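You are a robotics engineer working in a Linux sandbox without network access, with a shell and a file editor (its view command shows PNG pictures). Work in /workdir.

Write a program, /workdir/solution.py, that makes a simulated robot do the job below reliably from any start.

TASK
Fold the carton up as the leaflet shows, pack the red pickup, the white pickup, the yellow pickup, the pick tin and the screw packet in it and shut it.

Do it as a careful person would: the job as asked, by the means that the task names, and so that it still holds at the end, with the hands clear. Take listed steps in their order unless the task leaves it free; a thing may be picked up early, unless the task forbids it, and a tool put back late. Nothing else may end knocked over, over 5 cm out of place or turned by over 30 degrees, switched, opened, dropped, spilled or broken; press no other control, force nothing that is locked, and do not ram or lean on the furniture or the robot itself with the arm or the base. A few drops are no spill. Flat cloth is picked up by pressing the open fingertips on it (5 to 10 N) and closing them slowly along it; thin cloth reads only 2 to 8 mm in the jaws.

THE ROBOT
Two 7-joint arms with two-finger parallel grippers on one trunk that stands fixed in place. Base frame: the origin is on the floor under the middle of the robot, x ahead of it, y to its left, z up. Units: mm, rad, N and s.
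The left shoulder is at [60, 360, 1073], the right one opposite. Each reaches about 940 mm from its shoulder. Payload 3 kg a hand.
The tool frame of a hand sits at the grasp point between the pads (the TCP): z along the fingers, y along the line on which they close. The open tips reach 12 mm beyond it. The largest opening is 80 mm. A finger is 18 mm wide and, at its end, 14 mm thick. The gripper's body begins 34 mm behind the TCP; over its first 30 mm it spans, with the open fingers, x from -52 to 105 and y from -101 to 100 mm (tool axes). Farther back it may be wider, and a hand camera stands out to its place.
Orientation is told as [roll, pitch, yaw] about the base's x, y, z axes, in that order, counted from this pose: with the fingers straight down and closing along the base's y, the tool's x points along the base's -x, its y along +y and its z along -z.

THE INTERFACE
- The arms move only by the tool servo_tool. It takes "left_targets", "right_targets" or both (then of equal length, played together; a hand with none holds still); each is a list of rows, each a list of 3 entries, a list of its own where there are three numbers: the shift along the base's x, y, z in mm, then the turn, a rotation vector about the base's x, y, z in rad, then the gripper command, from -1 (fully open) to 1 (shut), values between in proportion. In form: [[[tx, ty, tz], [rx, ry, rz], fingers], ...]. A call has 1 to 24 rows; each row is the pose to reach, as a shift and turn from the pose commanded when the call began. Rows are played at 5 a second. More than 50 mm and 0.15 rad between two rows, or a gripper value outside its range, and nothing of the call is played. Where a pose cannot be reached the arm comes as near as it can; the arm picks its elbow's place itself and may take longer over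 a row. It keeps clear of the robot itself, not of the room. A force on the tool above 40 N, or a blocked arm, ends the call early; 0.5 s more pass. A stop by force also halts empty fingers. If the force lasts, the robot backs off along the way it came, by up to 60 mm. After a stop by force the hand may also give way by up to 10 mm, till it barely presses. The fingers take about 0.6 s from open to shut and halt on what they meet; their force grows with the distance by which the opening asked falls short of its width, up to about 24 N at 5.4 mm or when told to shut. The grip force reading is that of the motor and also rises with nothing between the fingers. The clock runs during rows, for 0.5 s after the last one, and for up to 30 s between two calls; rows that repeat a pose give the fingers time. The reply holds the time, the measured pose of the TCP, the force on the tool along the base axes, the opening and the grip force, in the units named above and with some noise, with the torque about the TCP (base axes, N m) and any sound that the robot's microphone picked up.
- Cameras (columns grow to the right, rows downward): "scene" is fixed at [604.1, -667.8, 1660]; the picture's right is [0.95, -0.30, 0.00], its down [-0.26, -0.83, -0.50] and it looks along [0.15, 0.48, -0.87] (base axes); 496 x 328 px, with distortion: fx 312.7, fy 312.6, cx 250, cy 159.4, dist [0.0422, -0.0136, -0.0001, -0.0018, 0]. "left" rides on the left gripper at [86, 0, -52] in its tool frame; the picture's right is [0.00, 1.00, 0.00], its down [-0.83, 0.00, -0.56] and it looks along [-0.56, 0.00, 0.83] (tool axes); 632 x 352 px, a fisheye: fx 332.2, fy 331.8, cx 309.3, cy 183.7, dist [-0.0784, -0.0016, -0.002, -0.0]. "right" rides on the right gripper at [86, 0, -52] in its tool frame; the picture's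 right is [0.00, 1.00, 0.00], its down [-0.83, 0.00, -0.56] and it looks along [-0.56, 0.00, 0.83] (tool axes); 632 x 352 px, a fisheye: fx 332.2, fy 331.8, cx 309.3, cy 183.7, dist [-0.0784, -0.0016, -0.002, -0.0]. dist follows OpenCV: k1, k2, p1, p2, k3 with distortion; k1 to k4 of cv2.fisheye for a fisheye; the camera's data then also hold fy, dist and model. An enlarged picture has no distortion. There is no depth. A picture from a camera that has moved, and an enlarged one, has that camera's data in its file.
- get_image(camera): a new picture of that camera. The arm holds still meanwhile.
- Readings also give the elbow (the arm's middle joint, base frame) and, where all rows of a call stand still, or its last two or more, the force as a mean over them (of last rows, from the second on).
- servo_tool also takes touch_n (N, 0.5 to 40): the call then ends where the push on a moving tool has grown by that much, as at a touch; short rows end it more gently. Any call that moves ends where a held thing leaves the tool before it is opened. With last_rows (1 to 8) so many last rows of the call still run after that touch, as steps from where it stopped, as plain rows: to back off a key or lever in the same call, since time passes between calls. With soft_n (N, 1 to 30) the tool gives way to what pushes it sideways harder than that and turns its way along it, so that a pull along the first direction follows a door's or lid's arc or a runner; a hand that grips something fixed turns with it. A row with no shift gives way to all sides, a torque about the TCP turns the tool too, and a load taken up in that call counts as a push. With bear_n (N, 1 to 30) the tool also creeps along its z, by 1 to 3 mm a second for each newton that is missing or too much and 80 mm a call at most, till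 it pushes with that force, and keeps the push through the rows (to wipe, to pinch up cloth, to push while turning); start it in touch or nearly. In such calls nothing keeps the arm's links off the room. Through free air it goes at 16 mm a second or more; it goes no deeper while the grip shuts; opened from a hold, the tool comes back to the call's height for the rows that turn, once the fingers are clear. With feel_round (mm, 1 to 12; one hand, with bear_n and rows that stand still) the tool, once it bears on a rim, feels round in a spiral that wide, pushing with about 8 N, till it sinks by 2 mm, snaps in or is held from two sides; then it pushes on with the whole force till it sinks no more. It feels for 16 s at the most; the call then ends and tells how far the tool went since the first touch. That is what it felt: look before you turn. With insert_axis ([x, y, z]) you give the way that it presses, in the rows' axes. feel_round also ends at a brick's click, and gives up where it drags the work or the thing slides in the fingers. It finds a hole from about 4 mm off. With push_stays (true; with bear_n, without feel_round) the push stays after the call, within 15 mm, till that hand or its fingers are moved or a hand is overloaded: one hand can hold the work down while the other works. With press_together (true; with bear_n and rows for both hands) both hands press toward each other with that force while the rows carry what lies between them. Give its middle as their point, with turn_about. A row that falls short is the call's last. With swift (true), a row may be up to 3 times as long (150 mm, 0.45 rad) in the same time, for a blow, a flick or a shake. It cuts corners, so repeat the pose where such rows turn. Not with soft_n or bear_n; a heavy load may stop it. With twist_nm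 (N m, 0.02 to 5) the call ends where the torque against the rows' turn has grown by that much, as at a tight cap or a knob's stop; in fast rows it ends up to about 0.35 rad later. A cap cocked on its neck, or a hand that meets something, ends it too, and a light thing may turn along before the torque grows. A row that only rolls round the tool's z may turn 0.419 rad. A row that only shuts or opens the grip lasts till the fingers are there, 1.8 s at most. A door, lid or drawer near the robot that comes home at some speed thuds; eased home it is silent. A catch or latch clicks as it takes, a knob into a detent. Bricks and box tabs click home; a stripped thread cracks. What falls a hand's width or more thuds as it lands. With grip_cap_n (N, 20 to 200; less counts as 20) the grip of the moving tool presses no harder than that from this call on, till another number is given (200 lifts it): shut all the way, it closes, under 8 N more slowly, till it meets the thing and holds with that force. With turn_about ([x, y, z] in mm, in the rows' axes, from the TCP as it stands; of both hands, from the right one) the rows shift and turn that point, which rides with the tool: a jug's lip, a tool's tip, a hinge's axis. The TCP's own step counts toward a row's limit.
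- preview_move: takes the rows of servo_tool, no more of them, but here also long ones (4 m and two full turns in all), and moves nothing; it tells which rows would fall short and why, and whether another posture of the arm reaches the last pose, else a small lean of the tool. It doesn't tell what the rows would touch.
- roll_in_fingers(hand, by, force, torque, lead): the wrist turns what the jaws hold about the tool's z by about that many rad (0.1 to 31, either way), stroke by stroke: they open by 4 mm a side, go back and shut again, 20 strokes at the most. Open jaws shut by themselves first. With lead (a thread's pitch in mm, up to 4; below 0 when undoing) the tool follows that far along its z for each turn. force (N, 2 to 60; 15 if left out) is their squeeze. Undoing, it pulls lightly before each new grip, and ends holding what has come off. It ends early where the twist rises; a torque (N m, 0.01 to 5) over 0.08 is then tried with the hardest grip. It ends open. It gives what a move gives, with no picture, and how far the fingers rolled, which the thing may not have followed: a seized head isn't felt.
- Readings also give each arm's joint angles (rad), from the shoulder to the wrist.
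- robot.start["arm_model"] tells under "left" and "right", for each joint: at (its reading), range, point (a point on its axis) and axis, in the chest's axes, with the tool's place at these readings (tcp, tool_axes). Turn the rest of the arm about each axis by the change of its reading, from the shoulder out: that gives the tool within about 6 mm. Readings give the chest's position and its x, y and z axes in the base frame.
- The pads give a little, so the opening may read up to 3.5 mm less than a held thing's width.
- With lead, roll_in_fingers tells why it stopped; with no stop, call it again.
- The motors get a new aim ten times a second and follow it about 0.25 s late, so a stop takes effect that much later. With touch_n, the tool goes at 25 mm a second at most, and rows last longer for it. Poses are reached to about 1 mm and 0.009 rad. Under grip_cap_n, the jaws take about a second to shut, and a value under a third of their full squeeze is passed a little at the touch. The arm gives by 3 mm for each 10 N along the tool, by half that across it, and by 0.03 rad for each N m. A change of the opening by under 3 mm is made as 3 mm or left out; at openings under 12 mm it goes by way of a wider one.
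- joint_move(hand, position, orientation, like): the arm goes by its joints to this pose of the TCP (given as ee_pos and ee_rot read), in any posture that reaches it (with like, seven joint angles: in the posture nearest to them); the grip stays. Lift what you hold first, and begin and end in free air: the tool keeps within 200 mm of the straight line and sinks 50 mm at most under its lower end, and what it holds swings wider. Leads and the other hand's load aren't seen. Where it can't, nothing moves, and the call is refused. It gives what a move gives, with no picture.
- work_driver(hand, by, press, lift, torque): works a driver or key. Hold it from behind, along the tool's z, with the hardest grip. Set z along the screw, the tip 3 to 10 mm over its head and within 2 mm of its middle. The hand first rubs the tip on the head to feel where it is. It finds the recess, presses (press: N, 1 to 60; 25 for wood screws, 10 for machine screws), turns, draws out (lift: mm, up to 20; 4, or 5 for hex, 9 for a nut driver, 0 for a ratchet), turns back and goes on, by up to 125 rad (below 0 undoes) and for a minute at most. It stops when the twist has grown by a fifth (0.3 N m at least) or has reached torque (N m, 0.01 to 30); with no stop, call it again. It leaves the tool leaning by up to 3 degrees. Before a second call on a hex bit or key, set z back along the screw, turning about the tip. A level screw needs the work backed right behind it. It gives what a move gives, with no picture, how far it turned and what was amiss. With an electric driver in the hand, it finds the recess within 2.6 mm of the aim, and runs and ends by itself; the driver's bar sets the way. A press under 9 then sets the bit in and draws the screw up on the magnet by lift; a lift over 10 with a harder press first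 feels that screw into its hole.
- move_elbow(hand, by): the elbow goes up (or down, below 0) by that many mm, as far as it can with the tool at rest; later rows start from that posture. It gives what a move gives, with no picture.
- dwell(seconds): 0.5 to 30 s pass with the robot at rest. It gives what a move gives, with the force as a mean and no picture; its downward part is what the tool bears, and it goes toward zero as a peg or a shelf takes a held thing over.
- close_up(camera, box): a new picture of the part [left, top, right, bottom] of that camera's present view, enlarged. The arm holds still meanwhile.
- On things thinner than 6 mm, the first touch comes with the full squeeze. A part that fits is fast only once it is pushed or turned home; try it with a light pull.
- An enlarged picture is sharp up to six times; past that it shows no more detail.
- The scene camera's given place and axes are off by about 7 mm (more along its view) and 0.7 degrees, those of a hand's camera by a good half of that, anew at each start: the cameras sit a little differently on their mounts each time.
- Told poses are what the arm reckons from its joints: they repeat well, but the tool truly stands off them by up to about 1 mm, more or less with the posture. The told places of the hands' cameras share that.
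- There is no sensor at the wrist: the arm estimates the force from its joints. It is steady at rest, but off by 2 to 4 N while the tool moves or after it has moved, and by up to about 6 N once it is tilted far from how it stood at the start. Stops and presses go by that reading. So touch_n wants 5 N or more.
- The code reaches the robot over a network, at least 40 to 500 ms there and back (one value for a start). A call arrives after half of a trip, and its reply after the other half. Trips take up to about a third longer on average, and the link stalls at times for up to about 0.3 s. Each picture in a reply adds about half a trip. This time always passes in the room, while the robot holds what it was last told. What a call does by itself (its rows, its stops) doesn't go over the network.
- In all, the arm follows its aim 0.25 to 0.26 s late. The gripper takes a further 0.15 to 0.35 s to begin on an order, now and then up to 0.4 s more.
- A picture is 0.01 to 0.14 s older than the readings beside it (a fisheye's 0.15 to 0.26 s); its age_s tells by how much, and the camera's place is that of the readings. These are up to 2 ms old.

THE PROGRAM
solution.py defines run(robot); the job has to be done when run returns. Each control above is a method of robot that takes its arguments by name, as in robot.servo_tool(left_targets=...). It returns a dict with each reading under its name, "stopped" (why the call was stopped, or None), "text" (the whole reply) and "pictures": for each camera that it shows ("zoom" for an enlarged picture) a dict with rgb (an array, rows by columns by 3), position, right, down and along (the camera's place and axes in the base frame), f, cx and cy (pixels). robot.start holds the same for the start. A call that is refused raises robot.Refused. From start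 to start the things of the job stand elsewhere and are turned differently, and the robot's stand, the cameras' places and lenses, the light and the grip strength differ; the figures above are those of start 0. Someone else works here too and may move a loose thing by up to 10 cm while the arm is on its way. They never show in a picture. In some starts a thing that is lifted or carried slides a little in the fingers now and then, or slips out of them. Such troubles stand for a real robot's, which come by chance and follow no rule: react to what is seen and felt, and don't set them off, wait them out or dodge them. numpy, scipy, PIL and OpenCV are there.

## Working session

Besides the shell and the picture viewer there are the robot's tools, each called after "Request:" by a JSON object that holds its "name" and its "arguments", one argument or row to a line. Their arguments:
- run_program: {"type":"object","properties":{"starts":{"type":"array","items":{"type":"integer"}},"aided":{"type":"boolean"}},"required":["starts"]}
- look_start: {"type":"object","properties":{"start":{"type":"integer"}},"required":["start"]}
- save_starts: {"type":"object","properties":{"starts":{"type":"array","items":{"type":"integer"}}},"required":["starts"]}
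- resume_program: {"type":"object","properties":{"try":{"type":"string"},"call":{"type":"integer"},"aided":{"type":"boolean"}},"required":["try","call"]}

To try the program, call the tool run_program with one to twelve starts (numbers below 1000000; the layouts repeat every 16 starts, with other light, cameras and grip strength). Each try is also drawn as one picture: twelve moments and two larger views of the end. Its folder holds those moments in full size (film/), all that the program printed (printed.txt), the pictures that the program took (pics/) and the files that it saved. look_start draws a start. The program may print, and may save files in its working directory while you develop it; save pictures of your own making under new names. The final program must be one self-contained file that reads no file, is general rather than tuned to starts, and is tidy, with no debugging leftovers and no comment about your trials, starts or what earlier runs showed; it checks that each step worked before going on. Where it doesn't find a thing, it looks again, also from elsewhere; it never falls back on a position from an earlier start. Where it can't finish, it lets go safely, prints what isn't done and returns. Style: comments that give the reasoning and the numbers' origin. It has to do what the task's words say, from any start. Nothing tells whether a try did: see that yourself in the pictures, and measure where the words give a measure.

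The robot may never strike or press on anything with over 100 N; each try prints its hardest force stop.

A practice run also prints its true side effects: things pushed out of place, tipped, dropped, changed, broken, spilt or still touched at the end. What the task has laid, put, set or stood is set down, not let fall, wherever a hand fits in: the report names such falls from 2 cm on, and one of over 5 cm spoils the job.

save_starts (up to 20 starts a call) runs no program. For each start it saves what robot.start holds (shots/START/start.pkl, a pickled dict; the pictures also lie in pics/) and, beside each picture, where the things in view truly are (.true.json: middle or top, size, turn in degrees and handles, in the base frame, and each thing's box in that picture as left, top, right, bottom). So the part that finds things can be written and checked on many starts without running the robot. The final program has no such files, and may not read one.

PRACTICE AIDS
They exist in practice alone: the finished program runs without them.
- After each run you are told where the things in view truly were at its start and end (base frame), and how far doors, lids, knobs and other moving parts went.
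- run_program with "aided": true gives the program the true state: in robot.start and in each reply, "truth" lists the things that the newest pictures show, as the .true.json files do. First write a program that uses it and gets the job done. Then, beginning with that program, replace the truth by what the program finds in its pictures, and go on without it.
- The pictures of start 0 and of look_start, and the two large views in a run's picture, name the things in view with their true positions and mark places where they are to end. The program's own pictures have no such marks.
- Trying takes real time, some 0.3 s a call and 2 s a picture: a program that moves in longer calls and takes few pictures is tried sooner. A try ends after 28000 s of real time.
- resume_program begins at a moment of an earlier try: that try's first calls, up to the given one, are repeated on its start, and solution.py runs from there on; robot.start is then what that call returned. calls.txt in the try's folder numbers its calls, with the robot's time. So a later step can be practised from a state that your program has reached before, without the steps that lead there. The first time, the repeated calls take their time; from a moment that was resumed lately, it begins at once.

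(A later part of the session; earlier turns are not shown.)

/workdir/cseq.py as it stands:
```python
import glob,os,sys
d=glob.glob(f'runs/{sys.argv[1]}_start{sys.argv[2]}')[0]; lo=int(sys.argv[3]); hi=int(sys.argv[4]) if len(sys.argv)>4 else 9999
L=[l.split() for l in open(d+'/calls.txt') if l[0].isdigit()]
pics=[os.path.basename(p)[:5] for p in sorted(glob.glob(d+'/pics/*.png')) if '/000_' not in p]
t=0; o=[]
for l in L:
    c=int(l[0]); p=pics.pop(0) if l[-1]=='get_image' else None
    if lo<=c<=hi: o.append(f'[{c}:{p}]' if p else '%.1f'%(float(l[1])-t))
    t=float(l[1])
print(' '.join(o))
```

```bash
cd /workdir && cat src/e_setup.py src/j_job.py src/x_try.py src/z_dev.py; cat mk dr
```

```text
# ---------------------------------------------------------------- the job

POSE_SPREAD = {'x': 15, 'y': 15, 'yaw': 4}
OVERHANG_AT = 60        # the blank is folded with its middle this far in from the table's front edge


class Bench:
    """What is known of the table and the carton, and the looks and small moves that all steps share."""

    def __init__(self, robot):
        self.robot = robot
        self.hands = Hands(robot)
        self.mount = {hand: dict.fromkeys(MOUNT, 0.0) for hand in (LEFT, RIGHT)}
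        self.mat = {}
        self.pressing = {}          # the hands that hold card down, and at which point
        self.loaded = set()         # the hands that carry a thing
        self.carton = None
        self.front = None           # the table's front edge, as a frame with +x across the table
        self.room = None            # in that frame, the y up to which the table is clear beyond the carton

    # -- small moves, given in the carton frame

    def axes(self, yaw, lean_x=0, lean_y=0):
        return self.carton.axes @ pointing(yaw, lean_x, lean_y)

    def height(self, above):
        return self.carton['z'] + above

    def park(self, hand):
        """Out of the other hand's way, and of its camera's."""
        side = 1 if hand == LEFT else -1
        place = vec(520, 200 if hand == LEFT else -560, 1020)
        self.hands.travel(hand, place, pointing(-90 * side), OPEN, over=self.hands.tcp[hand][2] + 60)

    def press(self, hand, point, axes, opening, force, over=110):
        """Hold the card down with the fingertips."""
        if hand in self.pressing:
            return
        tcp = self.carton.place(*point) - leading(axes, -UP, opening)
        self.hands.travel(hand, tcp + UP * 20, axes, opening, self.height(over))
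        # A pressing arm creeps away from its shoulder by a quarter of its give, so aim that much nearer.
        inward = unit((SHOULDER[hand] - tcp) * (1, 1, 0))
        self.hands.go(hand, to(tcp + UP * 5, mm=15), to(tcp + (inward / 4 - UP) * force * GIVE, mm=2))
        if self.hands.lag(hand)[2] < force * GIVE / 3:
            raise Trouble('the holding hand found nothing to press on')
        self.pressing[hand] = point

    def lift_off(self, hand, by=80):
        self.pressing.pop(hand, None)
        self.hands.go(hand, *self.hands.relieve(hand), to(self.hands.measured(hand)[0] + UP * by, mm=30))

    def let_go(self):
        """After trouble: take the pushes out, open what is pinched and draw both hands back along their fingers."""
        for hand in (RIGHT, LEFT):
            try:
                if hand in self.pressing:
                    self.lift_off(hand)
                    continue
                tcp, axes = self.hands.measured(hand)
                if self.carton and tcp[2] < self.height(200):
                    pinches = self.hands.opening[hand] < self.hands.width(hand) - 1.5
                    self.hands.go(hand, to(tcp, opening=self.hands.width(hand) + 14 * pinches, mm=5, wait=0.6),
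                                  to(tcp - axes[:, 2] * 60, mm=12), to(tcp - axes[:, 2] * 60 + UP * 30))
            except Blocked:
                continue

    def achieve(self, what, is_done, act, tries=3):
        """Act till the check passes. After a blocked move the hands are taken off and the step starts afresh."""
        reason = 'it did not stay'
        for attempt in range(tries + 1):
            try:
                if is_done():
                    return
                if attempt < tries:
                    act(attempt)
            except Trouble as trouble:
                print(f'Trouble with {what}: {trouble}.')
                reason = trouble
                self.let_go()
        raise Trouble(f'{what} ({reason})')

    # -- looks

    def view(self, hand):
        # A picture is up to 0.26 s older than the readings, so the arm has to have stood still before.
        self.hands.go(hand, to(wait=0.2))
        picture = self.robot.get_image(camera=hand)['pictures'][hand]
        if hand not in self.mat:
            self.mat[hand] = mat_tint(picture['rgb'])
        return View(picture, self.mount[hand], self.mat[hand])

    def view_from(self, hand, tcp, axes, over=110):
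        self.hands.travel(hand, tcp, axes, 0 if hand in self.loaded else OPEN, self.height(over))
        return self.view(hand)

    def observe(self, hand, point, angles, scans=(), loose=(), over=110):
        """Look at the carton from a pose in its own frame, and bring its place and creases up to date.

        `scans` maps the creases whose angle is in doubt to their possible range; those in `loose` are only refined.
        """
        views = []
        for shift in (vec(0, 0, 0), vec(-30, 0, 60), vec(30, 0, 110)):      # from elsewhere, if it isn't found
            views.append(self.view_from(hand, self.carton.place(*(shift + point)), self.axes(*angles), over))
            carton, share = self.interpret(views, self.carton, dict(scans), loose)
            if share < 0.6:     # someone may have moved it
                moved, _ = search_carton(views[-1], self.carton, np.arange(-45, 46, 3), 140)
                carton, share = max((carton, share), self.interpret(views, moved, dict(scans), loose),
                                    key=lambda result: result[1])
            if share >= 0.4:
                self.carton = carton
                return views[-1]
        raise Trouble('the carton is not where it was, nor near there')

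    @staticmethod
    def interpret(views, expected, scans, loose):
        """The carton's place and the creases' angles mislead each other, so each is tried first in turn."""
        results = []
        for carton in (fit_carton(views, expected, POSE_SPREAD, reaches=(16, 8, 4), ignore=scans)[0], Carton(expected)):
            for crease, (low, high) in scans.items():
                carton[crease] = scan_crease(views, carton, crease, np.arange(low, high + 1, 2.0))
            spreads = {**POSE_SPREAD, **dict.fromkeys([*scans, *loose], 5)}
            results.append(fit_carton(views, carton, spreads, reaches=(8, 4, 3)))
        return max(results, key=lambda result: result[1])

    # -- finding the blank

    def find_blank(self):
        """Look over the table ahead for the flat blank, at any turn and on any usual table height."""
        for x, y in ((720, -240), (700, 0), (680, -460)):
            self.hands.travel(RIGHT, vec(x, y, 1030), pointing(0, 20), OPEN, over=1030)
            view = self.view(RIGHT)
            found = [search_carton(view, Carton.flat(x, y, z, 0), np.arange(-180, 180, 4), 260)
                     for z in (700, 740, 780)]
            blank, share = fit_carton([view], max(found, key=lambda result: result[1])[0],
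                                      {'x': 50, 'y': 50, 'z': 30, 'yaw': 10}, reaches=(20, 14, 8, 4, 3))
            if share > 0.55:
                self.carton = blank
                return view
        raise Trouble('the blank was not found')

    def survey(self):
        """Find the blank, and use its known outline to learn how the right camera really sits."""
        self.park(LEFT)
        views = [self.find_blank()]
        middle = self.carton.place(0, -75, 0)
        for shift, angles in (((-30, -30, 160), (90, -10, -15)), ((-90, 0, 220), (180, -10, 0)),
                              ((-40, 60, 200), (90, 0, 0))):
            views.append(self.view_from(RIGHT, middle + shift, pointing(*angles)))
        spreads = {'x': 50, 'y': 50, 'yaw': 10}
        self.carton, _ = fit_carton(views, self.carton, {**spreads, 'z': 30}, [self.mount[RIGHT]], (20, 12, 6, 3))
        # Pictures can't tell a lower table from a camera set further back; a touch does.
        tcp = self.carton.place(0, 0, CARD + TIP)
        self.hands.travel(RIGHT, tcp + UP * 25, pointing(90), 0, self.height(110))
        if not self.hands.go(RIGHT, to(tcp + UP * 12, mm=5), to(tcp - UP * 20, mm=1.2), touch_n=6):
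            raise Trouble('the table was not felt')
        self.hands.go(RIGHT, to(self.hands.tcp[RIGHT] - UP * 3, mm=1.5, wait=0.4))
        self.carton['z'] = self.hands.measured(RIGHT)[0][2] - TIP - CARD + 0.3 * self.hands.lag(RIGHT)[2]
        self.report('touch', RIGHT, ())
        self.lift_off(RIGHT)
        self.carton, _ = fit_carton(views, self.carton, spreads, [self.mount[RIGHT]], (12, 6, 3, 3))
        if min(fit_carton([view], self.carton, POSE_SPREAD, reaches=(3,))[1] for view in views) < 0.45:
            raise Trouble('the pictures of the blank do not agree')
        x, yaw = table_front(views, self.carton['z'])
        self.front = Carton.flat(x, 0, self.carton['z'], yaw)
        self.room = self.clear_up_to(views)

    def on_table(self):
        """The carton's distance in from the table's front edge, its place along it and its turn against it."""
        x, y, _ = self.front.axes.T @ (self.carton.place(0, 0, 0) - self.front.place(0, 0, 0))
        return x, y, wrap(self.carton['yaw'] - self.front['yaw'])

    def laid_at(self, x, y, yaw=0):
        """The carton as it would lie at such a place on the table."""
        x, y, _ = self.front.place(x, y, 0)
        return self.carton.changed({'x': x, 'y': y, 'yaw': self.front['yaw'] + yaw})

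    def clear_up_to(self, views):
        """How far toward the left the strip of table that the carton needs shows bare mat (or the carton)."""
        step, start = 3.0, self.on_table()[1]
        grid = table_grid((32, 200), (start, start + 420), 0, step) @ self.front.axes.T + self.front.place(0, 0, 0)
        clear = np.zeros(grid.shape[:2], bool)
        for view in views:
            clear |= np.logical_and(*view.shows_mat(grid))
        covered = np.isfinite(self.carton.first_hit(views[-1].camera()[0], grid.reshape(-1, 3))).reshape(clear.shape)
        clear |= cv2.dilate(covered.astype(np.uint8), np.ones((5, 5))) > 0
        taken = cv2.morphologyEx((~clear).astype(np.uint8), cv2.MORPH_OPEN, np.ones((4, 4))).any(1)
        return start + step * (taken.argmax() if taken.any() else len(taken))

    # -- bringing the blank to the table's edge

    def shove(self, contacts, goal):
        """Push the blank to the goal with the two open fingers on these two points of its edge."""
        a, b = vec(*contacts[0], 0), vec(*contacts[1], 0)
        way = np.cross(UP, unit(b - a))
        opening = np.linalg.norm(b - a) - FINGER
        yaw = wrap(math.degrees(math.atan2(way[1], way[0])) - 45, 180) + 45
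        # Leaning the way of the push makes the fingertips' lowest edge lead, which the 3 mm card needs.
        axes = pointing(yaw, *(way[:2] * (18 if way[0] < -0.5 else 6)))

        def pose(carton, back=0):
            turned = carton.axes @ axes
            tip = turned @ vec(HALF_FINGER * np.sign(axes[:, 0] @ way), 0, TIP)
            return carton.place(*((a + b) / 2 - way * back)) - tip, turned

        tcp, turned = pose(self.carton, back=9)
        self.hands.travel(RIGHT, tcp + UP * 25, turned, opening, self.height(90))
        self.hands.go(RIGHT, to(tcp + UP * 5, mm=15), to(tcp, mm=2), to(pose(self.carton)[0], mm=4),
                      to(*pose(goal), mm=8, deg=1.7), to(pose(goal, back=6)[0] + UP * 3, mm=6),
                      to(pose(goal, back=6)[0] + UP * 60))
        self.carton = goal

    def folding_range(self):
        """Where along the table the blank may lie to be folded."""
        # Its front end must clear what lies beyond it, and the far front ear (128, 130) be in the left hand's reach.
        y_most = min(self.room - 205, -160)
        ahead = self.front['x'] + OVERHANG_AT + 128 - SHOULDER[LEFT][0]
        return min(SHOULDER[LEFT][1] - 130 - math.sqrt(max(835 ** 2 - ahead ** 2, 0)), y_most - 16), y_most

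    def next_shove(self):
        """Which edge to push and where to, or None if the blank lies right."""
        x, y, yaw = self.on_table()
        far_side = (135.5, -22), (133.5, -112)
        y_least, y_most = self.folding_range()
        if abs(yaw) > 7 and x > OVERHANG_AT + 15:
            # Pushed about 150 mm off its middle, the blank turns about a point as far off on the other side.
            contacts, pivot = (((122.8, -190), (122.8, -268)), 70) if yaw > 0 else (((135.5, 30), (133.5, 116)), -225)
            if np.linalg.norm((self.carton.place(*contacts[0], 0) - SHOULDER[RIGHT])[:2]) > 800:
                return far_side[::-1], self.laid_at(x - 45 * cos(yaw), y - 45 * sin(yaw), yaw * 0.85)
            left = yaw - np.clip(yaw, -22, 22)
            return (sorted(contacts, key=lambda p: p[1]),
                    self.laid_at(x - pivot * (sin(yaw) - sin(left)), y + pivot * (cos(yaw) - cos(left)), left))
        if y > y_most:
            return ((45, 192.8), (-45, 192.8)), self.laid_at(x, max(y_most - 12, (y_most + y_least) / 2))
        if y < y_least:
            return ((-45, -339), (45, -339)), self.laid_at(x, min(y_least + 25, (y_most + y_least) / 2))
        if x < OVERHANG_AT - 5 or (abs(yaw) > 2.5 and x < OVERHANG_AT + 3):
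            return ((-135.5, -22), (-133.5, -112)), self.laid_at(OVERHANG_AT + 8 + 3 * abs(yaw), y)
        if x > OVERHANG_AT + 3:
            return far_side[::-1], self.laid_at(OVERHANG_AT, y)
        return None

    def lay_blank(self):
        """Lay the blank square to the table, its near edges over the front edge, where a finger gets under them."""
        def lies_right():
            self.observe(RIGHT, (10, -50, 230), (0, 15, 0))
            return self.next_shove() is None

        self.achieve('laying the blank at the edge', lies_right, lambda _: self.shove(*self.next_shove()), tries=10)

    def calibrate_left(self):
        """The blank's place is known by now, so its outline tells how the left camera sits."""
        self.park(RIGHT)
        views = [self.view_from(LEFT, self.carton.place(*point), self.axes(*angles))
                 for point, angles in (((20, 90, 210), (0, 10, 10)), ((10, 110, 190), (-90, 0, 0)),
                                       ((-20, 110, 210), (-170, -10, 10)))]
        self.carton, share = fit_carton(views, self.carton, {'x': 0.2, 'y': 0.2, 'yaw': 0.05}, [self.mount[LEFT]],
                                        (24, 20, 12, 6, 3, 3))
        if share < 0.5:
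            raise Trouble("the left camera's pictures of the blank do not agree")



# ---------------------------------------------------------------- the whole job

def take_step(job, step):
    """Each step begins by looking at how things stand, so one that has failed can be taken again."""
    try:
        step()
    except Trouble as trouble:
        print(f'Taking a step again after trouble with {trouble}.')
        job.let_go()
        step()


def give_up(job):
    job.let_go()
    for hand in (LEFT, RIGHT):
        with contextlib.suppress(Blocked):
            job.park(hand)


def run(robot):
    job = Closer(robot)
    stages = {'laying out the blank': (job.survey, job.lay_blank, job.calibrate_left),
              'the sides and their ears': (job.fold_sides, job.fold_ears, job.stand_sides),
              'the front wall': (job.fold_front,),
              'the back wall': (job.fold_back,),
              "the lid's wings and flap": (job.start_wings, job.fold_wings, job.fold_flap),
              'packing': (job.pack,),
              'shutting the lid': (job.shut,)}
    for done, steps in enumerate(stages.values()):
        try:
            for step in steps:
                take_step(job, step)
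        except Exception as trouble:        # whatever it is, the hands must not be left pressing or holding
            give_up(job)
            print(f'Gave up: {trouble}. Not done: {"; ".join(list(stages)[done:])}.')
            return
    print('The carton is folded, packed and shut.')


class Try(Closer):
    def peek(self, v, share):
        t = true_carton(self.spy); c = self.carton
        pickle.dump(dict(pic=v.picture, mount=v.mount, mat=self.mat[RIGHT], prior=dict(self.carton), true=t and dict(t)), open(f'peek_{self.spy.n}.pkl', 'wb'))
        self.report(f'peek{self.spy.n} q{share:.2f} back {c["back"]:.0f} lid {c["lid"]:.0f} /', RIGHT, K)

    def pack2(self):
        self.dropped = set(); self.pack()

    def lower_into_tray(self, thing, axes):
        if not hasattr(self, 'dropped') or thing.name in self.dropped: return super().lower_into_tray(thing, axes)
        self.dropped.add(thing.name); H = self.hands; T = self.spy.truth
        up = H.tcp[LEFT] + UP * 26; high = self.height(93)
        H.go(LEFT, to(up, mm=8))
        def at(name, d, yaw=0):
            t = T[name]; a = wrap(t['yaw'], 180) % 180
            return [to(vec(*(vec(*t['centre']) + turn(UP * a) @ vec(*d, 0))[:2], up[2]), pointing(a - 180 + yaw))]
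        def tray(x, y, yaw, z): return [to(vec(*up[:2], high)), to(vec(*self.carton.place(x, y, 0)[:2], high), self.axes(yaw)), to(self.carton.place(x, y, z))]
        legs = {'screw packet': lambda: at('yellow pickup', (10, 12)), 'yellow pickup': lambda: at('white pickup', (0, 24)),
                'pick tin': lambda: tray(56, 48, -50, 93), 'white pickup': lambda: tray(0, 108, 0, 75), 'red pickup': lambda: tray(-20, 62, -90, 93)}[thing.name]()
        H.go(LEFT, *legs, to(opening=70, wait=0.8)); print('  DROP', thing.name)
        raise Trouble('test drop')

    def shut2(self):
        self.skip = 1; self.shut()

    def tuck_flap(self):
        if getattr(self, 'skip', 0): self.skip = 0; self.hands.go(RIGHT, *[to(*self.astride(g), mm=3, deg=2.3) for g in (40, 34, 28, 22, 16, 10)]); return
        super().tuck_flap()


# ================================================================ dev harness
import pickle, glob, copy, time
import sys,os; sys.path.insert(0,'/workdir'); import coll
QS=0; CL=12; TRACE={}
TN={'front':'front wall','top':'wall top','inner':'inner wall','back':'back wall','lid':'lid','flap':'lid flap'}
for _s,_n in((NEAR,'right'),(FAR,'left')): TN.update({('side',_s):_n+' side',('front ear',_s):_n+' front ear',('back ear',_s):_n+' back ear',('wing',_s):_n+' lid wing'})
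def short(k): return k[:2].upper() if isinstance(k,str) else ''.join(w[0] for w in k[0].split()).upper()+'nf'[k[1]>0]
def qs(r): return ' '.join(h[0].upper()+'['+' '.join('%.2f'%v for v in r[h+'_joint angles'])+']' for h in(LEFT,RIGHT))
def trace(fn,step,keys): TRACE[fn]=step,[k for n in keys.split() for k in TN if short(k)==n]
class Spy:
    def __init__(s,robot): s._r=robot; s.start=robot.start; s.Refused=robot.Refused; s.n=0; s.cl=99; s.w=[]; s.truth={}; s.fresh=set(); s.eat(robot.start)
    def eat(s,r):
        T=[t for t in r.get('truth') or [] if 'centre' in t]
        if T: s.fresh={t['name'] for t in T}
        for t in T: s.truth[t['name']]=t
        if r.get('stopped') and 'asked' not in r['stopped']: print('   STOP',r['stopped'][:110])
        for l in r.get('text','').split('\n'):
            if 'out of reach' in l or 'heard' in l or 'leant' in l: print('   NOTE',l[:170].replace('out of reach, approached as far as the arm can','short'),*([qs(r)] if 'reach' in l else []))
        if s.n and 'left_joint angles' in r:
            cl=coll.clear(np.array(r['left_joint angles']),r['left_grip_width'],np.array(r['right_joint angles']),r['right_grip_width'])
            if cl[0]<CL and abs(cl[0]-s.cl)>3: print('   near',s.n,*cl)
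            s.cl=cl[0]
            w=[h for h in(LEFT,RIGHT) if abs(r[h+'_joint angles'][2])>1.1 or abs(r[h+'_joint angles'][4])>2.3]
            if w!=s.w: s.w=w; print('   wound',s.n,w,qs(r))
        return r
    def __getattr__(s,k):
        f=getattr(s._r,k)
        def g(**kw): s.n+=1; return s.eat(f(**kw))
        return g
def true_carton(spy):
    T=spy.truth
    if 'carton' not in T: return None
    c=T['carton']; d=Carton.flat(*c['centre'][:2],740,wrap(c['yaw']-180))
    for k,n in TN.items():
        if 'carton '+n in T: d[k]=T['carton '+n].get('now',0)
    if 'carton lid' in T:
        q=d.axes.T@(vec(*T['carton lid']['centre'])-d.place(0,0,0)); e=lambda t:vec(0,-cos(t),sin(t))
        d['back']=min(np.arange(-10,100),key=lambda a:np.linalg.norm(vec(0,-86.5,1.5)+49.5*e(a)+81*e(a+d['lid'])-q))
    return d
def dev(Base):
    class Dev(Base):
        show=()
        def __init__(s,robot): s.spy=Spy(robot); s.data=[]; s.saved={}; s.seen=[]; super().__init__(s.spy); s.hook()
        def hook(s):
            H=s.hands; tg=H.together
            def together(paths,**o):
                import traceback
                w=[f.name for f in traceback.extract_stack()]; k=next((k for k in TRACE if k in w and 'travel' not in w),None)
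                if not k or o: return tg(paths,**o)
                step,keys=TRACE[k]; n=len(next(iter(paths.values())))
                for i in range(0,n,step):
                    tg({h:l[i:i+step] for h,l in paths.items()}); s.report(f'{k[:5]}{min(i+step,n)}',list(paths)[-1],keys)
            H.together=together
        def report(s,tag,hand=LEFT,keys=('front','top','inner',('side',NEAR),('side',FAR),('front ear',NEAR),('front ear',FAR))):
            t=true_carton(s.spy); f=lambda v:' '.join('%.0f'%x for x in v)
            print('  ',tag,f'e[{f(s.hands.lag(hand))}] F[{f(s.hands.force(hand))}] w{s.hands.width(hand):.0f}',*([f'{short(k)}{t[k]:.0f}' for k in keys]+['d',f([t[k]-s.carton[k] for k in('x','y','yaw')])] if t else []))
        def note(s,thing,middle,margin):
            if margin: return
            t=s.spy.truth.get(thing.name); p,yaw=s.seen_at[thing]
            pickle.dump(dict(pic=s.seen[-1].picture,mount=dict(s.mount[LEFT]),mat=s.mat[LEFT],truth=s.spy.truth,thing=thing.name),open('it%d.pkl'%s.spy.n,'wb'))
            print(f'  thing{s.spy.n} {thing.name} {p[0]:.0f} {p[1]:.0f} {yaw:.0f} r{reach_of(p):.0f} q{LAST:.2f} in {middle[0]:.0f} {middle[1]:.0f}',*(['err %.1f %.1f %.0f z%.0f tilt%.0f'%(p[0]-t['centre'][0],p[1]-t['centre'][1],0 if thing.round else wrap(yaw-t['yaw'],180),t['centre'][2],t['tilt'])] if t else []))
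        def feel_down(s,z):
            t=super().feel_down(z); s.report(f'felt {t:.1f}',LEFT,()); return t
        def view(s,hand):
            v=super().view(hand); s.seen.append(v); return v
        def observe(s,hand,point,angles,scans=(),loose=(),**o):
            prior=Carton(s.carton); s.seen=[]
            try: v=super().observe(hand,point,angles,scans,loose,**o)
            finally:
                t=true_carton(s.spy); s.data.append(dict(hand=hand,pics=[x.picture for x in s.seen],mount=dict(s.mount[hand]),mat=s.mat[hand],prior=dict(prior),scans=dict(scans),loose=list(loose),got=dict(s.carton),true=t and dict(t),stage=s.stage))
                pickle.dump(s.data[-1],open('obs%04d.pkl'%s.spy.n,'wb')); s.data.clear()
            c=s.carton; q=fit_carton([v],c,{'x':.01},reaches=(3,))[1]
            print(f'  see{s.spy.n} {hand[0]} q{q:.2f} {c["x"]:.0f} {c["y"]:.0f} {c["yaw"]:.1f}',*(['err',*['%.1f'%(c[k]-t[k]) for k in('x','y','yaw')]] if t else []),*[f'{short(k)}{c[k]:.0f}'+(f'/{t[k]:.0f}' if t else '') for k in [*scans,*loose]],*([qs(s.hands.reading)] if QS else []))
            return v
        def state(s):
            d={k:v for k,v in s.__dict__.items() if k not in('robot','hands','spy','data','saved','seen','seen_at','slipped','let_in','to_redo')}
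            d={k:(('C',dict(v)) if isinstance(v,Carton) else v) for k,v in d.items()}
            return copy.deepcopy((d,s.hands.tcp,s.hands.axes,s.hands.opening,s.hands.clicks,s.spy.truth,s.spy.n))
        def key(s): r=s.hands.reading; return (r['clock'],*r['left_ee_pos'],*r['right_ee_pos'])
        def restore(s):
            k0=np.array(s.key()); ds=lambda k:np.linalg.norm((k-k0)*[.3,1,1,1,1,1,1])
            for f in sorted(glob.glob('/workdir/runs/*/ckpt.pkl'),reverse=True):
                D=pickle.load(open(f,'rb')); k=min(D,key=ds)
                if ds(k)<1.2:
                    d,s.hands.tcp,s.hands.axes,s.hands.opening,s.hands.clicks,tr,s.spy.n=D[k]; s.spy.truth={**tr,**s.spy.truth}
                    s.__dict__.update({k:(Carton(v[1]) if isinstance(v,tuple) and v[0]=='C' else v) for k,v in d.items()}); s.pressing=s.pressing if isinstance(s.pressing,dict) else {h:(0,163,CARD) for h in s.pressing}; print('restored',f[14:-9],s.stage); return s.stage
            D=pickle.load(open(f'/workdir/runs/{FROM[0]}/ckpt.pkl','rb')); d,*_,tr,n=[v for v in D.values() if v[0]['stage']==FROM[1]][0]
            s.spy.truth={**tr,**s.spy.truth}; s.spy.n=FROM[2]
            s.__dict__.update({k:(Carton(v[1]) if isinstance(v,tuple) and v[0]=='C' else v) for k,v in d.items()}); s.pressing={}; s.carton.update(FROM[3]); print('loosely restored'); return s.stage
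        def stages(s,names):
            names=names.split()
            if s.hands.reading['clock']>0: r=s.restore(); names=names[names.index(r):] if r in names[:-1] else names
            for n in names:
                s.stage=n; s.saved[s.key()]=s.state(); pickle.dump(s.saved,open('ckpt.pkl','wb')); print(f'== {n} call {s.spy.n} t{s.hands.reading["clock"]:.0f}')
                if n=='end': break
                try: take_step(s,getattr(s,n))
                except Trouble as t: print('TROUBLE',t); break
                if n=='survey': print('   z %.2f'%s.carton['z'],'front %.0f %.1f'%(s.front['x'],s.front['yaw']),'room %.0f'%s.room,[round(float(v),1) for v in s.mount[RIGHT].values()])
                if n=='calibrate_left': print('  ',[round(float(v),1) for v in s.mount[LEFT].values()])
    return Dev
#!/bin/bash
# mk Class "stages"
cd /workdir; cat src/[a-x]_*.py src/z_dev.py > solution.py
cat >> solution.py <<F
def run(robot):
    ${3:-pass}
    j=dev($1)(robot); j.stages("$2")
    pickle.dump(0,open('done.pkl','wb')); print("-"*300)
F
#!/bin/bash
# dr Class "stages" "x y yaw room"...
c=$1; st=$2; shift 2; i=0; for a in "$@"; do python dry2.py $c "$st" $a > /tmp/dr$i 2>&1 & i=$((i+1)); done; wait; for k in $(seq 0 $((i-1))); do cat /tmp/dr$k; done
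```

```bash
cd /workdir && cat src/c_vision.py; cat pr.sh; ls runs/108_start73 runs/108_start73/pics | head -80
```

```text
# ---------------------------------------------------------------- seeing

# How far a hand's camera may sit off its told place and axes: as stated, with more along its view.
MOUNT = {'right': 4, 'down': 4, 'along': 10, 'pitch': 0.5, 'pan': 0.5, 'roll': 0.5}
CARD_REDNESS = 0.14     # (R-G)/(R+G) of card less that of the green mat, in light and shade alike


def tints(rgb):
    """Red against green and blue against green; as ratios they don't change in shadows."""
    red, green, blue = np.moveaxis(rgb, -1, 0)
    return np.stack([(red - green) / (red + green + 4), (blue - green) / (blue + green + 4)], -1)


def mat_tint(rgb):
    """The commonest greenish tint of a picture of the table: the mat, with this camera's colour cast."""
    smooth = cv2.blur(rgb.astype(np.float32), (7, 7))
    tint = tints(smooth)[smooth.sum(2) > 90]
    tint = tint[(tint[:, 0] < 0) & (tint[:, 1] < 0.04)]
    if len(tint) < 2000:
        raise Trouble('the green mat is not in view')
    counts, bounds = np.histogram(tint[:, 0], 40, (-0.2, 0))
    return np.median(tint[abs(tint[:, 0] - bounds[counts.argmax()]) < 0.015], 0)


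def sample(image, pixels):
    """The image's values at these pixels (any shape by 2), interpolated; 0 outside."""
    pixels = np.clip(pixels, -9, 9999).astype(np.float32)
    grid = pixels.reshape(len(pixels), -1, 2)
    values = cv2.remap(image, grid[..., 0], grid[..., 1], cv2.INTER_LINEAR)
    return values.reshape(pixels.shape[:-1] + image.shape[2:])


class View:
    """A picture of a hand's camera. `mount` is how that camera sits off its told place, in its own axes."""

    def __init__(self, picture, mount, mat):
        self.picture, self.mount = picture, mount
        self.rgb = cv2.GaussianBlur(picture['rgb'].astype(np.float32), (0, 0), 0.7)
        self.tint = (tints(self.rgb) - mat).astype(np.float32)
        self.redness = self.tint[..., 0] / CARD_REDNESS         # 0 on the mat, 1 on card
        self.light = np.log(self.rgb.sum(2) + 30)
        rows, columns = np.indices(self.light.shape)
        inside = np.hypot(columns - picture['cx'], rows - picture['cy']) < 0.9 * picture['f']  # the lens's circle
        inside[:3] = inside[-3:] = inside[:, :3] = inside[:, -3:] = False
        self.valid = inside.astype(np.float32)

    def camera(self):
        shift, twist = np.split(vec(*(self.mount[name] for name in MOUNT)), 2)
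        told = np.array([self.picture[name] for name in ('right', 'down', 'along')]).T
        return self.picture['position'] + told @ shift, told @ turn(twist)

    def project(self, points):
        """The pixels of these points, by the cv2.fisheye model."""
        eye, axes = self.camera()
        local = (points - eye) @ axes
        aside = np.maximum(np.hypot(local[..., 0], local[..., 1]), 1e-9)
        angle = np.minimum(np.arctan2(aside, local[..., 2]), 1.5)
        spread = angle * np.polyval([*self.picture['dist'][::-1], 1], angle ** 2) / aside
        focal = vec(self.picture['f'], self.picture['fy'])
        return local[..., :2] * spread[..., None] * focal + (self.picture['cx'], self.picture['cy'])

    def cardness(self, points):
        """1 where the picture shows card at these points, -1 on the mat, 0 for grey and outside the picture."""
        pixels = self.project(points)
        return np.clip(3 * sample(self.redness, pixels) - 1.5, -1, 1) * sample(self.valid, pixels)

    def shows_mat(self, points):
        """Which points show the bare mat, and which lie in the picture at all."""
        pixels = self.project(points)
        tint = sample(cv2.blur(self.tint, (3, 3)), pixels)
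        return np.linalg.norm(tint, axis=-1) < 0.045, sample(self.valid, pixels) > 0.99


def table_grid(x, y, z, step):
    """Points of a level plane; rows go with y and columns with x."""
    xs, ys = np.meshgrid(np.arange(*x, step), np.arange(*y, step))
    return np.stack([xs, ys, np.full_like(xs, z, float)], -1)


def search_carton(view, carton, yaws, reach):
    """Slide and turn the carton's outline over a top view of the table; the best place and its score (1 at most)."""
    step = 4.0
    origin = carton.place(0, 0, CARD)
    patch = table_grid((-400, 401), (-400, 401), 0, step) + origin
    covered = np.isfinite(carton.first_hit(view.camera()[0], patch.reshape(-1, 3))).reshape(patch.shape[:2])
    rim = (cv2.dilate(covered.astype(np.uint8), np.ones((13, 13))) > 0) & ~covered
    # The rim counts as much as the inside, so that the wooden floor, red like card all over, scores nothing.
    pattern = (covered / covered.sum() - rim / rim.sum()).astype(np.float32) / 2
    span = 400 + step * round(reach / step)
    top = view.cardness(table_grid((-span, span + 1), (-span, span + 1), 0, step) + origin)
    best = (-1, carton)
    for yaw in yaws:
        turned = cv2.warpAffine(pattern, cv2.getRotationMatrix2D((100, 100), -float(yaw), 1), pattern.shape)
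        _, score, _, (column, row) = cv2.minMaxLoc(cv2.matchTemplate(top, turned, cv2.TM_CCORR))
        if score > best[0]:
            best = score, carton.changed({'x': carton['x'] + column * step + 400 - span,
                                          'y': carton['y'] + row * step + 400 - span,
                                          'yaw': wrap(carton['yaw'] + yaw)})
    return best[1], best[0]


def area_match(view, carton, grid):
    """From -1 to 1: how far a grid on the table shows card where this carton would hide it, and mat elsewhere."""
    covered = np.isfinite(carton.first_hit(view.camera()[0], grid.reshape(-1, 3))).reshape(grid.shape[:2])
    return np.mean(view.cardness(grid) * np.where(covered, 1, -1))


class Edges:
    """The edges that the carton should show in a view, and where the picture has them."""

    def __init__(self, view, carton):
        self.view = view
        eye = view.camera()[0]
        axes, shifts = carton.frames()
        unfolded = (EDGE_NEIGHBOUR >= 0) & ((axes[EDGE_PANEL, :, 2] * axes[EDGE_NEIGHBOUR, :, 2]).sum(1) > cos(20))
        axes, shifts = axes[EDGE_PANEL], shifts[EDGE_PANEL]
        middle = np.einsum('nij,nj->ni', axes, EDGE_POINT) + shifts
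        out, face, sight = np.einsum('nij,nj->ni', axes, EDGE_OUT), axes[..., 2], unit(eye - middle)
        # Of the two long corners of a cut edge, the outline is the one that lies farther out as seen from here.
        depth = -np.sign((out * sight).sum(1) * (face * sight).sum(1)) * CARD / 2
        point = middle + face * depth[:, None]
        along = np.cross(face, out)
        aside = unit(np.cross(along, sight))
        aside *= np.sign((aside * (out + face * depth[:, None] * 0.1)).sum(1))[:, None]
        distance = np.linalg.norm(eye - middle, axis=1)
        before, behind = np.split((carton.first_hit(eye, np.vstack([middle, point + 3 * aside])) - 1)
                                  * np.tile(distance, 2), 2)
        pixel = view.project(point)
        tangent = unit(view.project(point + along) - pixel + 1e-9)
        normal = tangent[:, ::-1] * (1, -1)
        normal *= np.sign((normal * (view.project(point + aside) - pixel)).sum(1))[:, None]
        # Keep what isn't hidden and has either the table or clearly more distant card behind it.
        keep = ((before > -5) & (behind > 8) & (sample(view.valid, pixel) > 0.99)
                & (abs((along * sight).sum(1)) < 0.95) & ~unfolded)
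        self.panel, self.point = EDGE_PANEL[keep], (EDGE_POINT + UP * depth[:, None])[keep]
        self.pixel, self.normal, self.tangent = pixel[keep], normal[keep], tangent[keep]
        self.outline = np.isinf(behind[keep])

    def strengths(self, offsets):
        """How much like an edge the picture is at these offsets (pixels) along each normal, about 0 to 1."""
        if not len(self.panel):
            return np.zeros((0, len(offsets)))
        line = self.pixel[:, None] + self.normal[:, None] * offsets[:, None]
        line = line[:, :, None] + self.tangent[:, None, None] * vec(-2, 0, 2)[:, None]
        across = 1.5 * self.normal[:, None, None]

        def drop(image):
            return (sample(image, line - across) - sample(image, line + across)).mean(2)

        # Against the mat the change of tint is sure. Against wood or other card there is only that of shade.
        reddish = np.minimum(*(sample(self.view.redness, line + side).mean(2) for side in (-across, across))) > 0.65
        shade = np.minimum(abs(drop(self.view.light)) * 1.5, 0.6) * reddish
        strength = np.maximum(drop(self.view.redness) * (self.outline[:, None] & ~reddish), shade)
        return strength * (sample(self.view.valid, line).min(2) > 0.99)

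    def find(self, reach):
        """Look up to `reach` pixels to both sides for the picture's edge; near ones are preferred."""
        offsets = np.arange(-reach - 1, reach + 1.1, 0.5)
        strength = self.strengths(offsets)
        peak = np.zeros_like(strength)
        peak[:, 1:-1] = strength[:, 1:-1] * (strength[:, 1:-1] >= np.maximum(strength[:, :-2], strength[:, 2:]))
        at = (peak * np.exp(-0.5 * (offsets / reach) ** 2)).argmax(1)
        height = peak[np.arange(len(at)), at]
        top = np.maximum(strength - 0.6 * height[:, None], 0) * (abs(offsets - offsets[at, None]) <= 2)
        self.offset = (top * offsets).sum(1) / (top.sum(1) + 1e-9)
        on_mat = sample(self.view.redness, (self.pixel + self.normal * (self.offset[:, None] + 3))[:, None])[:, 0] < 0.3
        self.weight = np.clip((height - 0.15) * 2.5, 0, 1) * np.where(on_mat, 1, 0.2)

    def misfit(self, frames):
        """How far (pixels) the edges of a carton with these panel frames lie off the found ones."""
        axes, shifts = frames
        point = np.einsum('nij,nj->ni', axes[self.panel], self.point) + shifts[self.panel]
        return ((self.view.project(point) - self.pixel) * self.normal).sum(1) - self.offset


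def fit_carton(views, carton, spreads, mounts=(), reaches=(14, 8, 4, 3), ignore=()):
    """Fit the carton to its edges in the views.

    `spreads` names the values that may change, each with how far off it is likely to be. The camera mounts
    in `mounts` are fitted too, in place; the panels beyond the creases in `ignore` are left out.
    Returns the carton and the share of its outline that was found.
    """
    carton = Carton(carton)
    free = [(carton, name, carton[name], spread) for name, spread in spreads.items()]
    free += [(mount, name, 0, spread) for mount in mounts for name, spread in MOUNT.items()]
    stiffness = np.array([spread ** -2.0 for *_, spread in free])

    def misfit():
        frames = carton.frames()
        return np.concatenate([e.misfit(frames) for e in edges])

    for reach in reaches:
        edges = [Edges(view, carton) for view in views]
        for e in edges:
            e.find(reach)
        weight = np.concatenate([e.weight * ~np.isin(e.panel, panels_beyond(ignore)) for e in edges])
        now, slopes = misfit(), []
        for owner, name, *_ in free:
            owner[name] += 0.05
            slopes.append((misfit() - now) / 0.05)
            owner[name] -= 0.05
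        slopes = np.array(slopes).T
        off_prior = np.array([owner[name] - prior for owner, name, prior, _ in free])
        change = np.zeros(len(free))
        for scale in np.linspace(reach, reach / 5, 6):      # wrong matches lose their weight step by step
            trust = weight / (1 + ((now + slopes @ change) / scale) ** 2) ** 2
            change = -np.linalg.solve(slopes.T * trust @ slopes + np.diag(stiffness),
                                      slopes.T @ (trust * now) + stiffness * off_prior)
        for (owner, name, *_), step in zip(free, change):
            owner[name] += step
    found = ((abs(misfit()) < 2) & (weight > 0.04))[np.concatenate([e.outline for e in edges])]
    return carton, found.sum() / max(len(found), 30)


def scan_crease(views, carton, crease, angles):
    """The angle, of those given, at which the edges of this crease's panels match the views best."""
    scores = []
    for angle in angles:
        score = 0
        for view in views:
            edges = Edges(view, carton.changed({crease: angle}))
            strength = np.minimum(edges.strengths(vec(-2, -1, 0, 1, 2)).max(1), 0.5)
            score += (strength - 0.12)[np.isin(edges.panel, panels_beyond([crease]))].sum()     # grain: up to 0.12
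        scores.append(score)
    return float(angles[int(np.argmax(scores))])


def table_front(views, z):
    """The table's front edge: its x at y = 0 and how far it is turned.

    It is found where the mat begins; the wooden border round the mat is 24 mm wide.
    """
    grid = table_grid((420, 760), (-640, 60), z, 2.0)
    points = []
    for view in views:
        mat, seen = view.shows_mat(grid)
        mat = cv2.morphologyEx((mat & seen).astype(np.uint8), cv2.MORPH_OPEN, np.ones((5, 3)))
        wood = view.cardness(grid) > 0.5
        for row, column in enumerate(mat.argmax(1)):
            if column > 6 and wood[row, column - 5:column - 2].all():
                points.append(grid[row, column, :2] - (1, 0))
    if len(points) < 60:
        raise Trouble("the table's front edge is not in view")
    x, y = np.array(points).T
    # Where the blank covers the border the mat seems to begin farther out, so take the line that most rows share.
    lines = [(slope, middle) for slope in np.arange(-0.3, 0.3, 0.01) for middle in np.arange(440, 720, 2.0)]
    slope, middle = max(lines, key=lambda k: np.sum(abs(x - k[1] - k[0] * y) < 3) - np.sum(x - k[1] - k[0] * y < -6))
    near = abs(x - middle - slope * y) < 4
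    slope, middle = np.polyfit(y[near], x[near], 1)
    return middle - 24, -math.degrees(math.atan(slope))

#!/bin/bash
# pr.sh [from-pattern] [width] : logs of the newest run(s)
n=$(ls -d /workdir/runs/* | tail -1 | xargs basename | cut -c1-3); n=${R:-$n}
for d in /workdir/runs/${n}_start${S:-*}; do echo "## $(basename $d)"; grep -v '^[.-]*$' $d/printed.txt | sed -n "/${1:-.}/,\$p" | cut -c1-${2:-150}; done
runs/108_start73:
calls.txt
film
film.png
pics
printed.txt
solution.py

runs/108_start73/pics:
000_left.json
000_left.png
000_right.json
000_right.png
000_scene.json
000_scene.png
005_right.json
005_right.png
009_right.json
009_right.png
013_right.json
013_right.png
017_right.json
017_right.png
027_right.json
027_right.png
034_right.json
034_right.png
040_right.json
040_right.png
047_right.json
047_right.png
053_right.json
053_right.png
060_left.json
060_left.png
063_left.json
063_left.png
067_left.json
067_left.png
074_right.json
074_right.png
082_right.json
082_right.png
089_right.json
089_right.png
096_right.json
096_right.png
106_right.json
106_right.png
112_left.json
112_left.png
119_left.json
119_left.png
128_left.json
128_left.png
132_left.json
132_left.png
140_left.json
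140_left.png
143_left.json
143_left.png
151_left.json
151_left.png
158_right.json
158_right.png
163_right.json
163_right.png
172_right.json
172_right.png
180_right.json
180_right.png
188_right.json
188_right.png
195_left.json
195_left.png
205_left.json
205_left.png
211_left.json
211_left.png
214_left.json
```

```bash
cd /workdir && python3 cseq.py 108 73 120 150; ls -d runs/109* runs/110*; cat runs/109*/printed.txt | head -30; cat runs/110*/printed.txt | head; cat runs/108_start73/printed.txt
```

```text
1.2 [121:151_l] 2.9 1.6 1.6 1.5 1.2 [127:158_r] 2.4 3.2 1.4 1.2 [132:163_r] 3.3 5.6 5.5 2.0 1.7 1.3 [139:172_r] 2.7 5.6 5.6 2.2 1.6 1.3 [146:180_r] 3.0 5.6 5.6 2.2
runs/109_start73
runs/110_start73
taken None
{'FR': -0.0, 'TO': -0.3, 'IN': 0.4, 'BA': np.int64(0), 'LI': 0.1, 'FL': 0.0, 'Sn': 73.2, 'FEn': 77.5, 'BEn': -0.7, 'Wn': 0.0, 'Sf': 73.6, 'FEf': 79.4, 'BEf': -2.8, 'Wf': 0.0, 'X': 595.0, 'Y': -237.0, 'Z': 740, 'YA': -2.0}
left [ -0.  157.8  17.5] [-90.   -0.2  12.8] 80.0 [-4.5  2.6 28.2]
right [  -0.8 -100.2  151.3] [ 89.9   0.1 -14.9] 80.0 [ 0.6 -0.4  0.2]
--------------------------------------------------------------------------------------------------------------------------------------------------------------------------------------------------------
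clock: 302.0
left_ee_pos: [601.9, -79.2, 757.3]
left_ee_rot: None
{'FR': -2.3, 'TO': 0.8, 'IN': 1.0, 'BA': np.int64(0), 'LI': -0.0, 'FL': 0.0, 'Sn': 26.9, 'FEn': 77.4, 'BEn': -12.6, 'Wn': 0.0, 'Sf': 73.6, 'FEf': 79.4, 'BEf': 0.0, 'Wf': 0.0, 'X': 600.0, 'Y': -236.0, 'Z': 740, 'YA': -1.0}
left [ -0.8 156.8  17.3] [-90.2  -0.1  12.9] 80.0 [-1.9  1.7 26.7]
right [-131.6 -121.2   30.2] [88.8  0.6  0.1] 0.0 [-3.5 -1.5  3.6]
--------------------------------------------------------------------------------------------------------------------------------------------------------------------------------------------------------
Taking a step again after trouble with folding an ear in (it did not stay).
Gave up: folding an ear in (it did not stay). Not done: the sides and their ears; the front wall; the back wall; the lid's wings and flap; packing; shutting the lid.
```

```bash
cd /workdir && ./mk Try "survey lay_blank calibrate_left fold_sides fold_ears stand_sides end" && echo ok
```

```text
ok
```

Request:
{"name": "run_program", "arguments": {
  "starts": [73],
  "aided": true
}}

```text
start 73: the program ran to its end; ended at 371 s after 163 calls; force stops 1, the hardest at 40 N; side effects: px box inner is still touched; picture: runs/111_start73/film.png
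truly, at the start (base frame, mm): carton middle [722.0, -211.0, 741.0], turned -162.0 degrees; red pickup middle [820.0, 116.0, 758.0], turned -74.0 degrees; carton inside top [722.0, -212.0, 743.0], turned -162.0 degrees; white pickup middle [765.0, 96.0, 758.0], turned -83.0 degrees; yellow pickup middle [710.0, 77.0, 758.0], turned -76.0 degrees; pick tin middle [628.0, 107.0, 757.0], turned -68.0 degrees; screw packet middle [644.0, 28.0, 757.0], turned -84.0 degrees; carton right side middle [616.0, -246.0, 741.0], turned to 0.0 degrees (shut 90.0, open 0.0); carton right front ear middle [581.0, -139.0, 741.0], turned to -0.0 degrees (shut 90.0, open 0.0); carton right back ear middle [651.0, -351.0, 741.0], turned to 0.0 degrees (shut 90.0, open 0.0); carton front wall middle [687.0, -105.0, 741.0], turned to -0.0 degrees (shut 90.0, open 0.0); carton wall top middle [678.0, -79.0, 741.0], turned to -0.0 degrees (shut 90.0, open 0.0); carton inner wall middle [669.0, -53.0, 741.0], turned to -0.0 degrees (shut 90.0, open 0.0); grey t-shirt middle [715.0, 356.0, 781.0], its own corners (two of the hem, then the upper outer ends) [[579.0, 400.0, 742.0], [715.0, 374.0, 741.0], [629.0, 279.0, 743.0], [645.0, 434.0, 741.0]], the middle of its top edge [854.0, 347.0, 749.0], 13% lying open; carton back wall middle [757.0, -317.0, 741.0], turned to -0.0 degrees (shut 90.0, open 0.0); packing board middle [720.0, 85.0, 744.0], turned -78.0 degrees
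truly, at the end (base frame, mm): carton middle [594.0, -242.0, 742.0], turned 178.0 degrees; carton inside top [594.0, -243.0, 743.0], turned 178.0 degrees; white pickup middle [761.0, 87.0, 758.0], turned -79.0 degrees; yellow pickup middle [707.0, 63.0, 758.0], turned -72.0 degrees; pick tin middle [623.0, 87.0, 757.0], turned -64.0 degrees; screw packet middle [645.0, 10.0, 757.0], turned -80.0 degrees; carton inner wall middle [600.0, -75.0, 741.0], turned to 0.7 degrees (shut 90.0, open 0.0); carton wall top middle [599.0, -103.0, 741.0], turned to -0.6 degrees (shut 90.0, open 0.0); carton left side middle [684.0, -245.0, 766.0], turned to 81.8 degrees (shut 90.0, open 0.0); carton front wall middle [598.0, -130.0, 742.0], turned to -0.1 degrees (shut 90.0, open 0.0); carton left front ear middle [659.0, -155.0, 770.0], turned to 79.1 degrees (shut 90.0, open 0.0); carton right front ear middle [535.0, -150.0, 770.0], turned to 78.2 degrees (shut 90.0, open 0.0); carton left back ear middle [653.0, -330.0, 770.0], turned to 83.2 degrees (shut 90.0, open 0.0); carton back wall middle [589.0, -353.0, 742.0], turned to -0.0 degrees (shut 90.0, open 0.0); carton right side middle [504.0, -238.0, 766.0], turned to 81.4 degrees (shut 90.0, open 0.0); packing board middle [716.0, 72.0, 744.0], turned -74.0 degrees
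truly, parts that move: carton right side turns from 90 (shut) to 0 (open) degrees: 0 at the start, 0 to 141.5 on the way, 81.4 at the end; carton right front ear turns from 90 (shut) to 0 (open) degrees: -0 at the start, -9.3 to 127.1 on the way, 78.2 at the end; carton right back ear turns from 90 (shut) to 0 (open) degrees: 0 at the start, -9.5 to 137.3 on the way, 84.4 at the end; carton front wall turns from 90 (shut) to 0 (open) degrees: -0 at the start, -0.2 to 0.1 on the way, -0.1 at the end; carton wall top turns from 90 (shut) to 0 (open) degrees: -0 at the start, -0.6 to -0 on the way, -0.6 at the end; carton inner wall turns from 90 (shut) to 0 (open) degrees: -0 at the start, -0 to 0.8 on the way, 0.7 at the end; carton back wall turns from 90 (shut) to 0 (open) degrees: -0 at the start, -0.2 to 1.6 on the way, -0 at the end; carton left side turns from 90 (shut) to 0 (open) degrees: 0 at the start, -0.1 to 142 on the way, 81.8 at the end
== survey call 0 t0
   touch e[0 -0 3] F[-2 -1 6] w0 d -1 1 0
   z 740.57 front 533 -0.4 room -21 [1.7, 1.0, 5.7, 0.0, 0.1, 0.3]
== lay_blank call 17 t36
  see21 r q1.00 723 -212 18.0 err 1.2 -0.7 0.0
  see26 r q0.98 681 -223 15.0 err 0.6 -0.4 -0.0
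  see31 r q0.85 657 -224 0.9 err 1.8 -0.8 -0.1
   STOP stopped in row 4 (right hand): the force on the tool passed its limit at 40 N (the readings are from after the
Trouble with laying the blank at the edge: stopped in row 4 (right hand): the force on the tool passed its limit at 40 N.
  see38 r q0.87 656 -224 0.9 err 1.4 -0.8 -0.1
  see43 r q0.87 659 -240 1.1 err 0.9 -1.2 0.1
  see48 r q0.97 593 -241 -0.6 err 1.2 -0.5 -0.6
== calibrate_left call 48 t105
   [5.4, -2.9, 2.3, -0.3, 0.3, -0.1]
== fold_sides call 59 t126
  see64 r q0.75 593 -240 -0.8 err 1.3 -0.1 -0.8 Sf2/-0
  see70 r q0.76 591 -241 -1.4 err 1.1 -0.7 -0.4 Sf15/14
  see76 r q0.87 591 -241 -1.2 err 1.0 -1.1 -0.2 Sf14/14
  see82 r q0.85 591 -241 -1.2 err 0.8 -0.9 -0.2 Sf14/14
  see89 r q0.76 590 -241 -1.4 err 1.0 -0.2 -0.4 Sf84/81
  see95 l q0.90 589 -241 -1.6 err -0.1 -1.3 -0.6 Sn-1/0 Sf83/81
  see101 l q0.88 589 -241 -1.5 err 0.3 0.0 -0.5 Sn-0/0 Sf83/81
  see108 l q0.88 595 -242 -2.8 err -0.2 -1.0 -0.8 Sn82/81 Sf83/81
== fold_ears call 108 t245
  see111 l q0.86 595 -242 -2.7 err 0.9 -0.9 -0.7 FEf-3/-3 Sn82/81 Sf83/81
  see118 l q0.86 595 -242 -2.5 err 0.6 -0.8 -0.5 FEf80/79 Sn82/81 Sf76/74
  see121 l q0.83 594 -242 -2.5 err 0.3 -1.0 -0.5 FEn-3/-2 Sn82/81 Sf76/74
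  see128 l q0.87 594 -242 -2.5 err 0.7 -0.1 -0.5 FEn78/78 Sn75/73 Sf75/74
  see134 r q0.95 594 -242 -2.3 err 0.8 -0.4 -0.3 BEn-1/-3 Sn76/73 Sf75/74
  see139 r q0.96 594 -243 -2.3 err 0.6 -0.6 -0.3 BEn-1/-2 Sn77/73 Sf75/74
  see146 r q0.98 595 -243 -2.2 err 0.6 -0.6 -0.2 BEn80/84 Sn80/78 Sf76/74
  see149 r q0.98 595 -243 -2.3 err 0.6 -0.6 -0.3 BEf-2/-3 Sn80/78 Sf76/74
  see156 r q0.93 594 -243 -2.5 err -0.0 -1.4 -0.5 BEf81/83 Sn81/78 Sf78/76
== stand_sides call 156 t353
  see159 r q0.94 594 -243 -2.5 err 0.0 -1.2 -0.5 Sn80/78 Sf77/76
== end call 163 t371
------------------------------------------------------------------------------------------------------------------------------------------------------------------------------------------------------------------------------------------------------------------------------------------------------------
```

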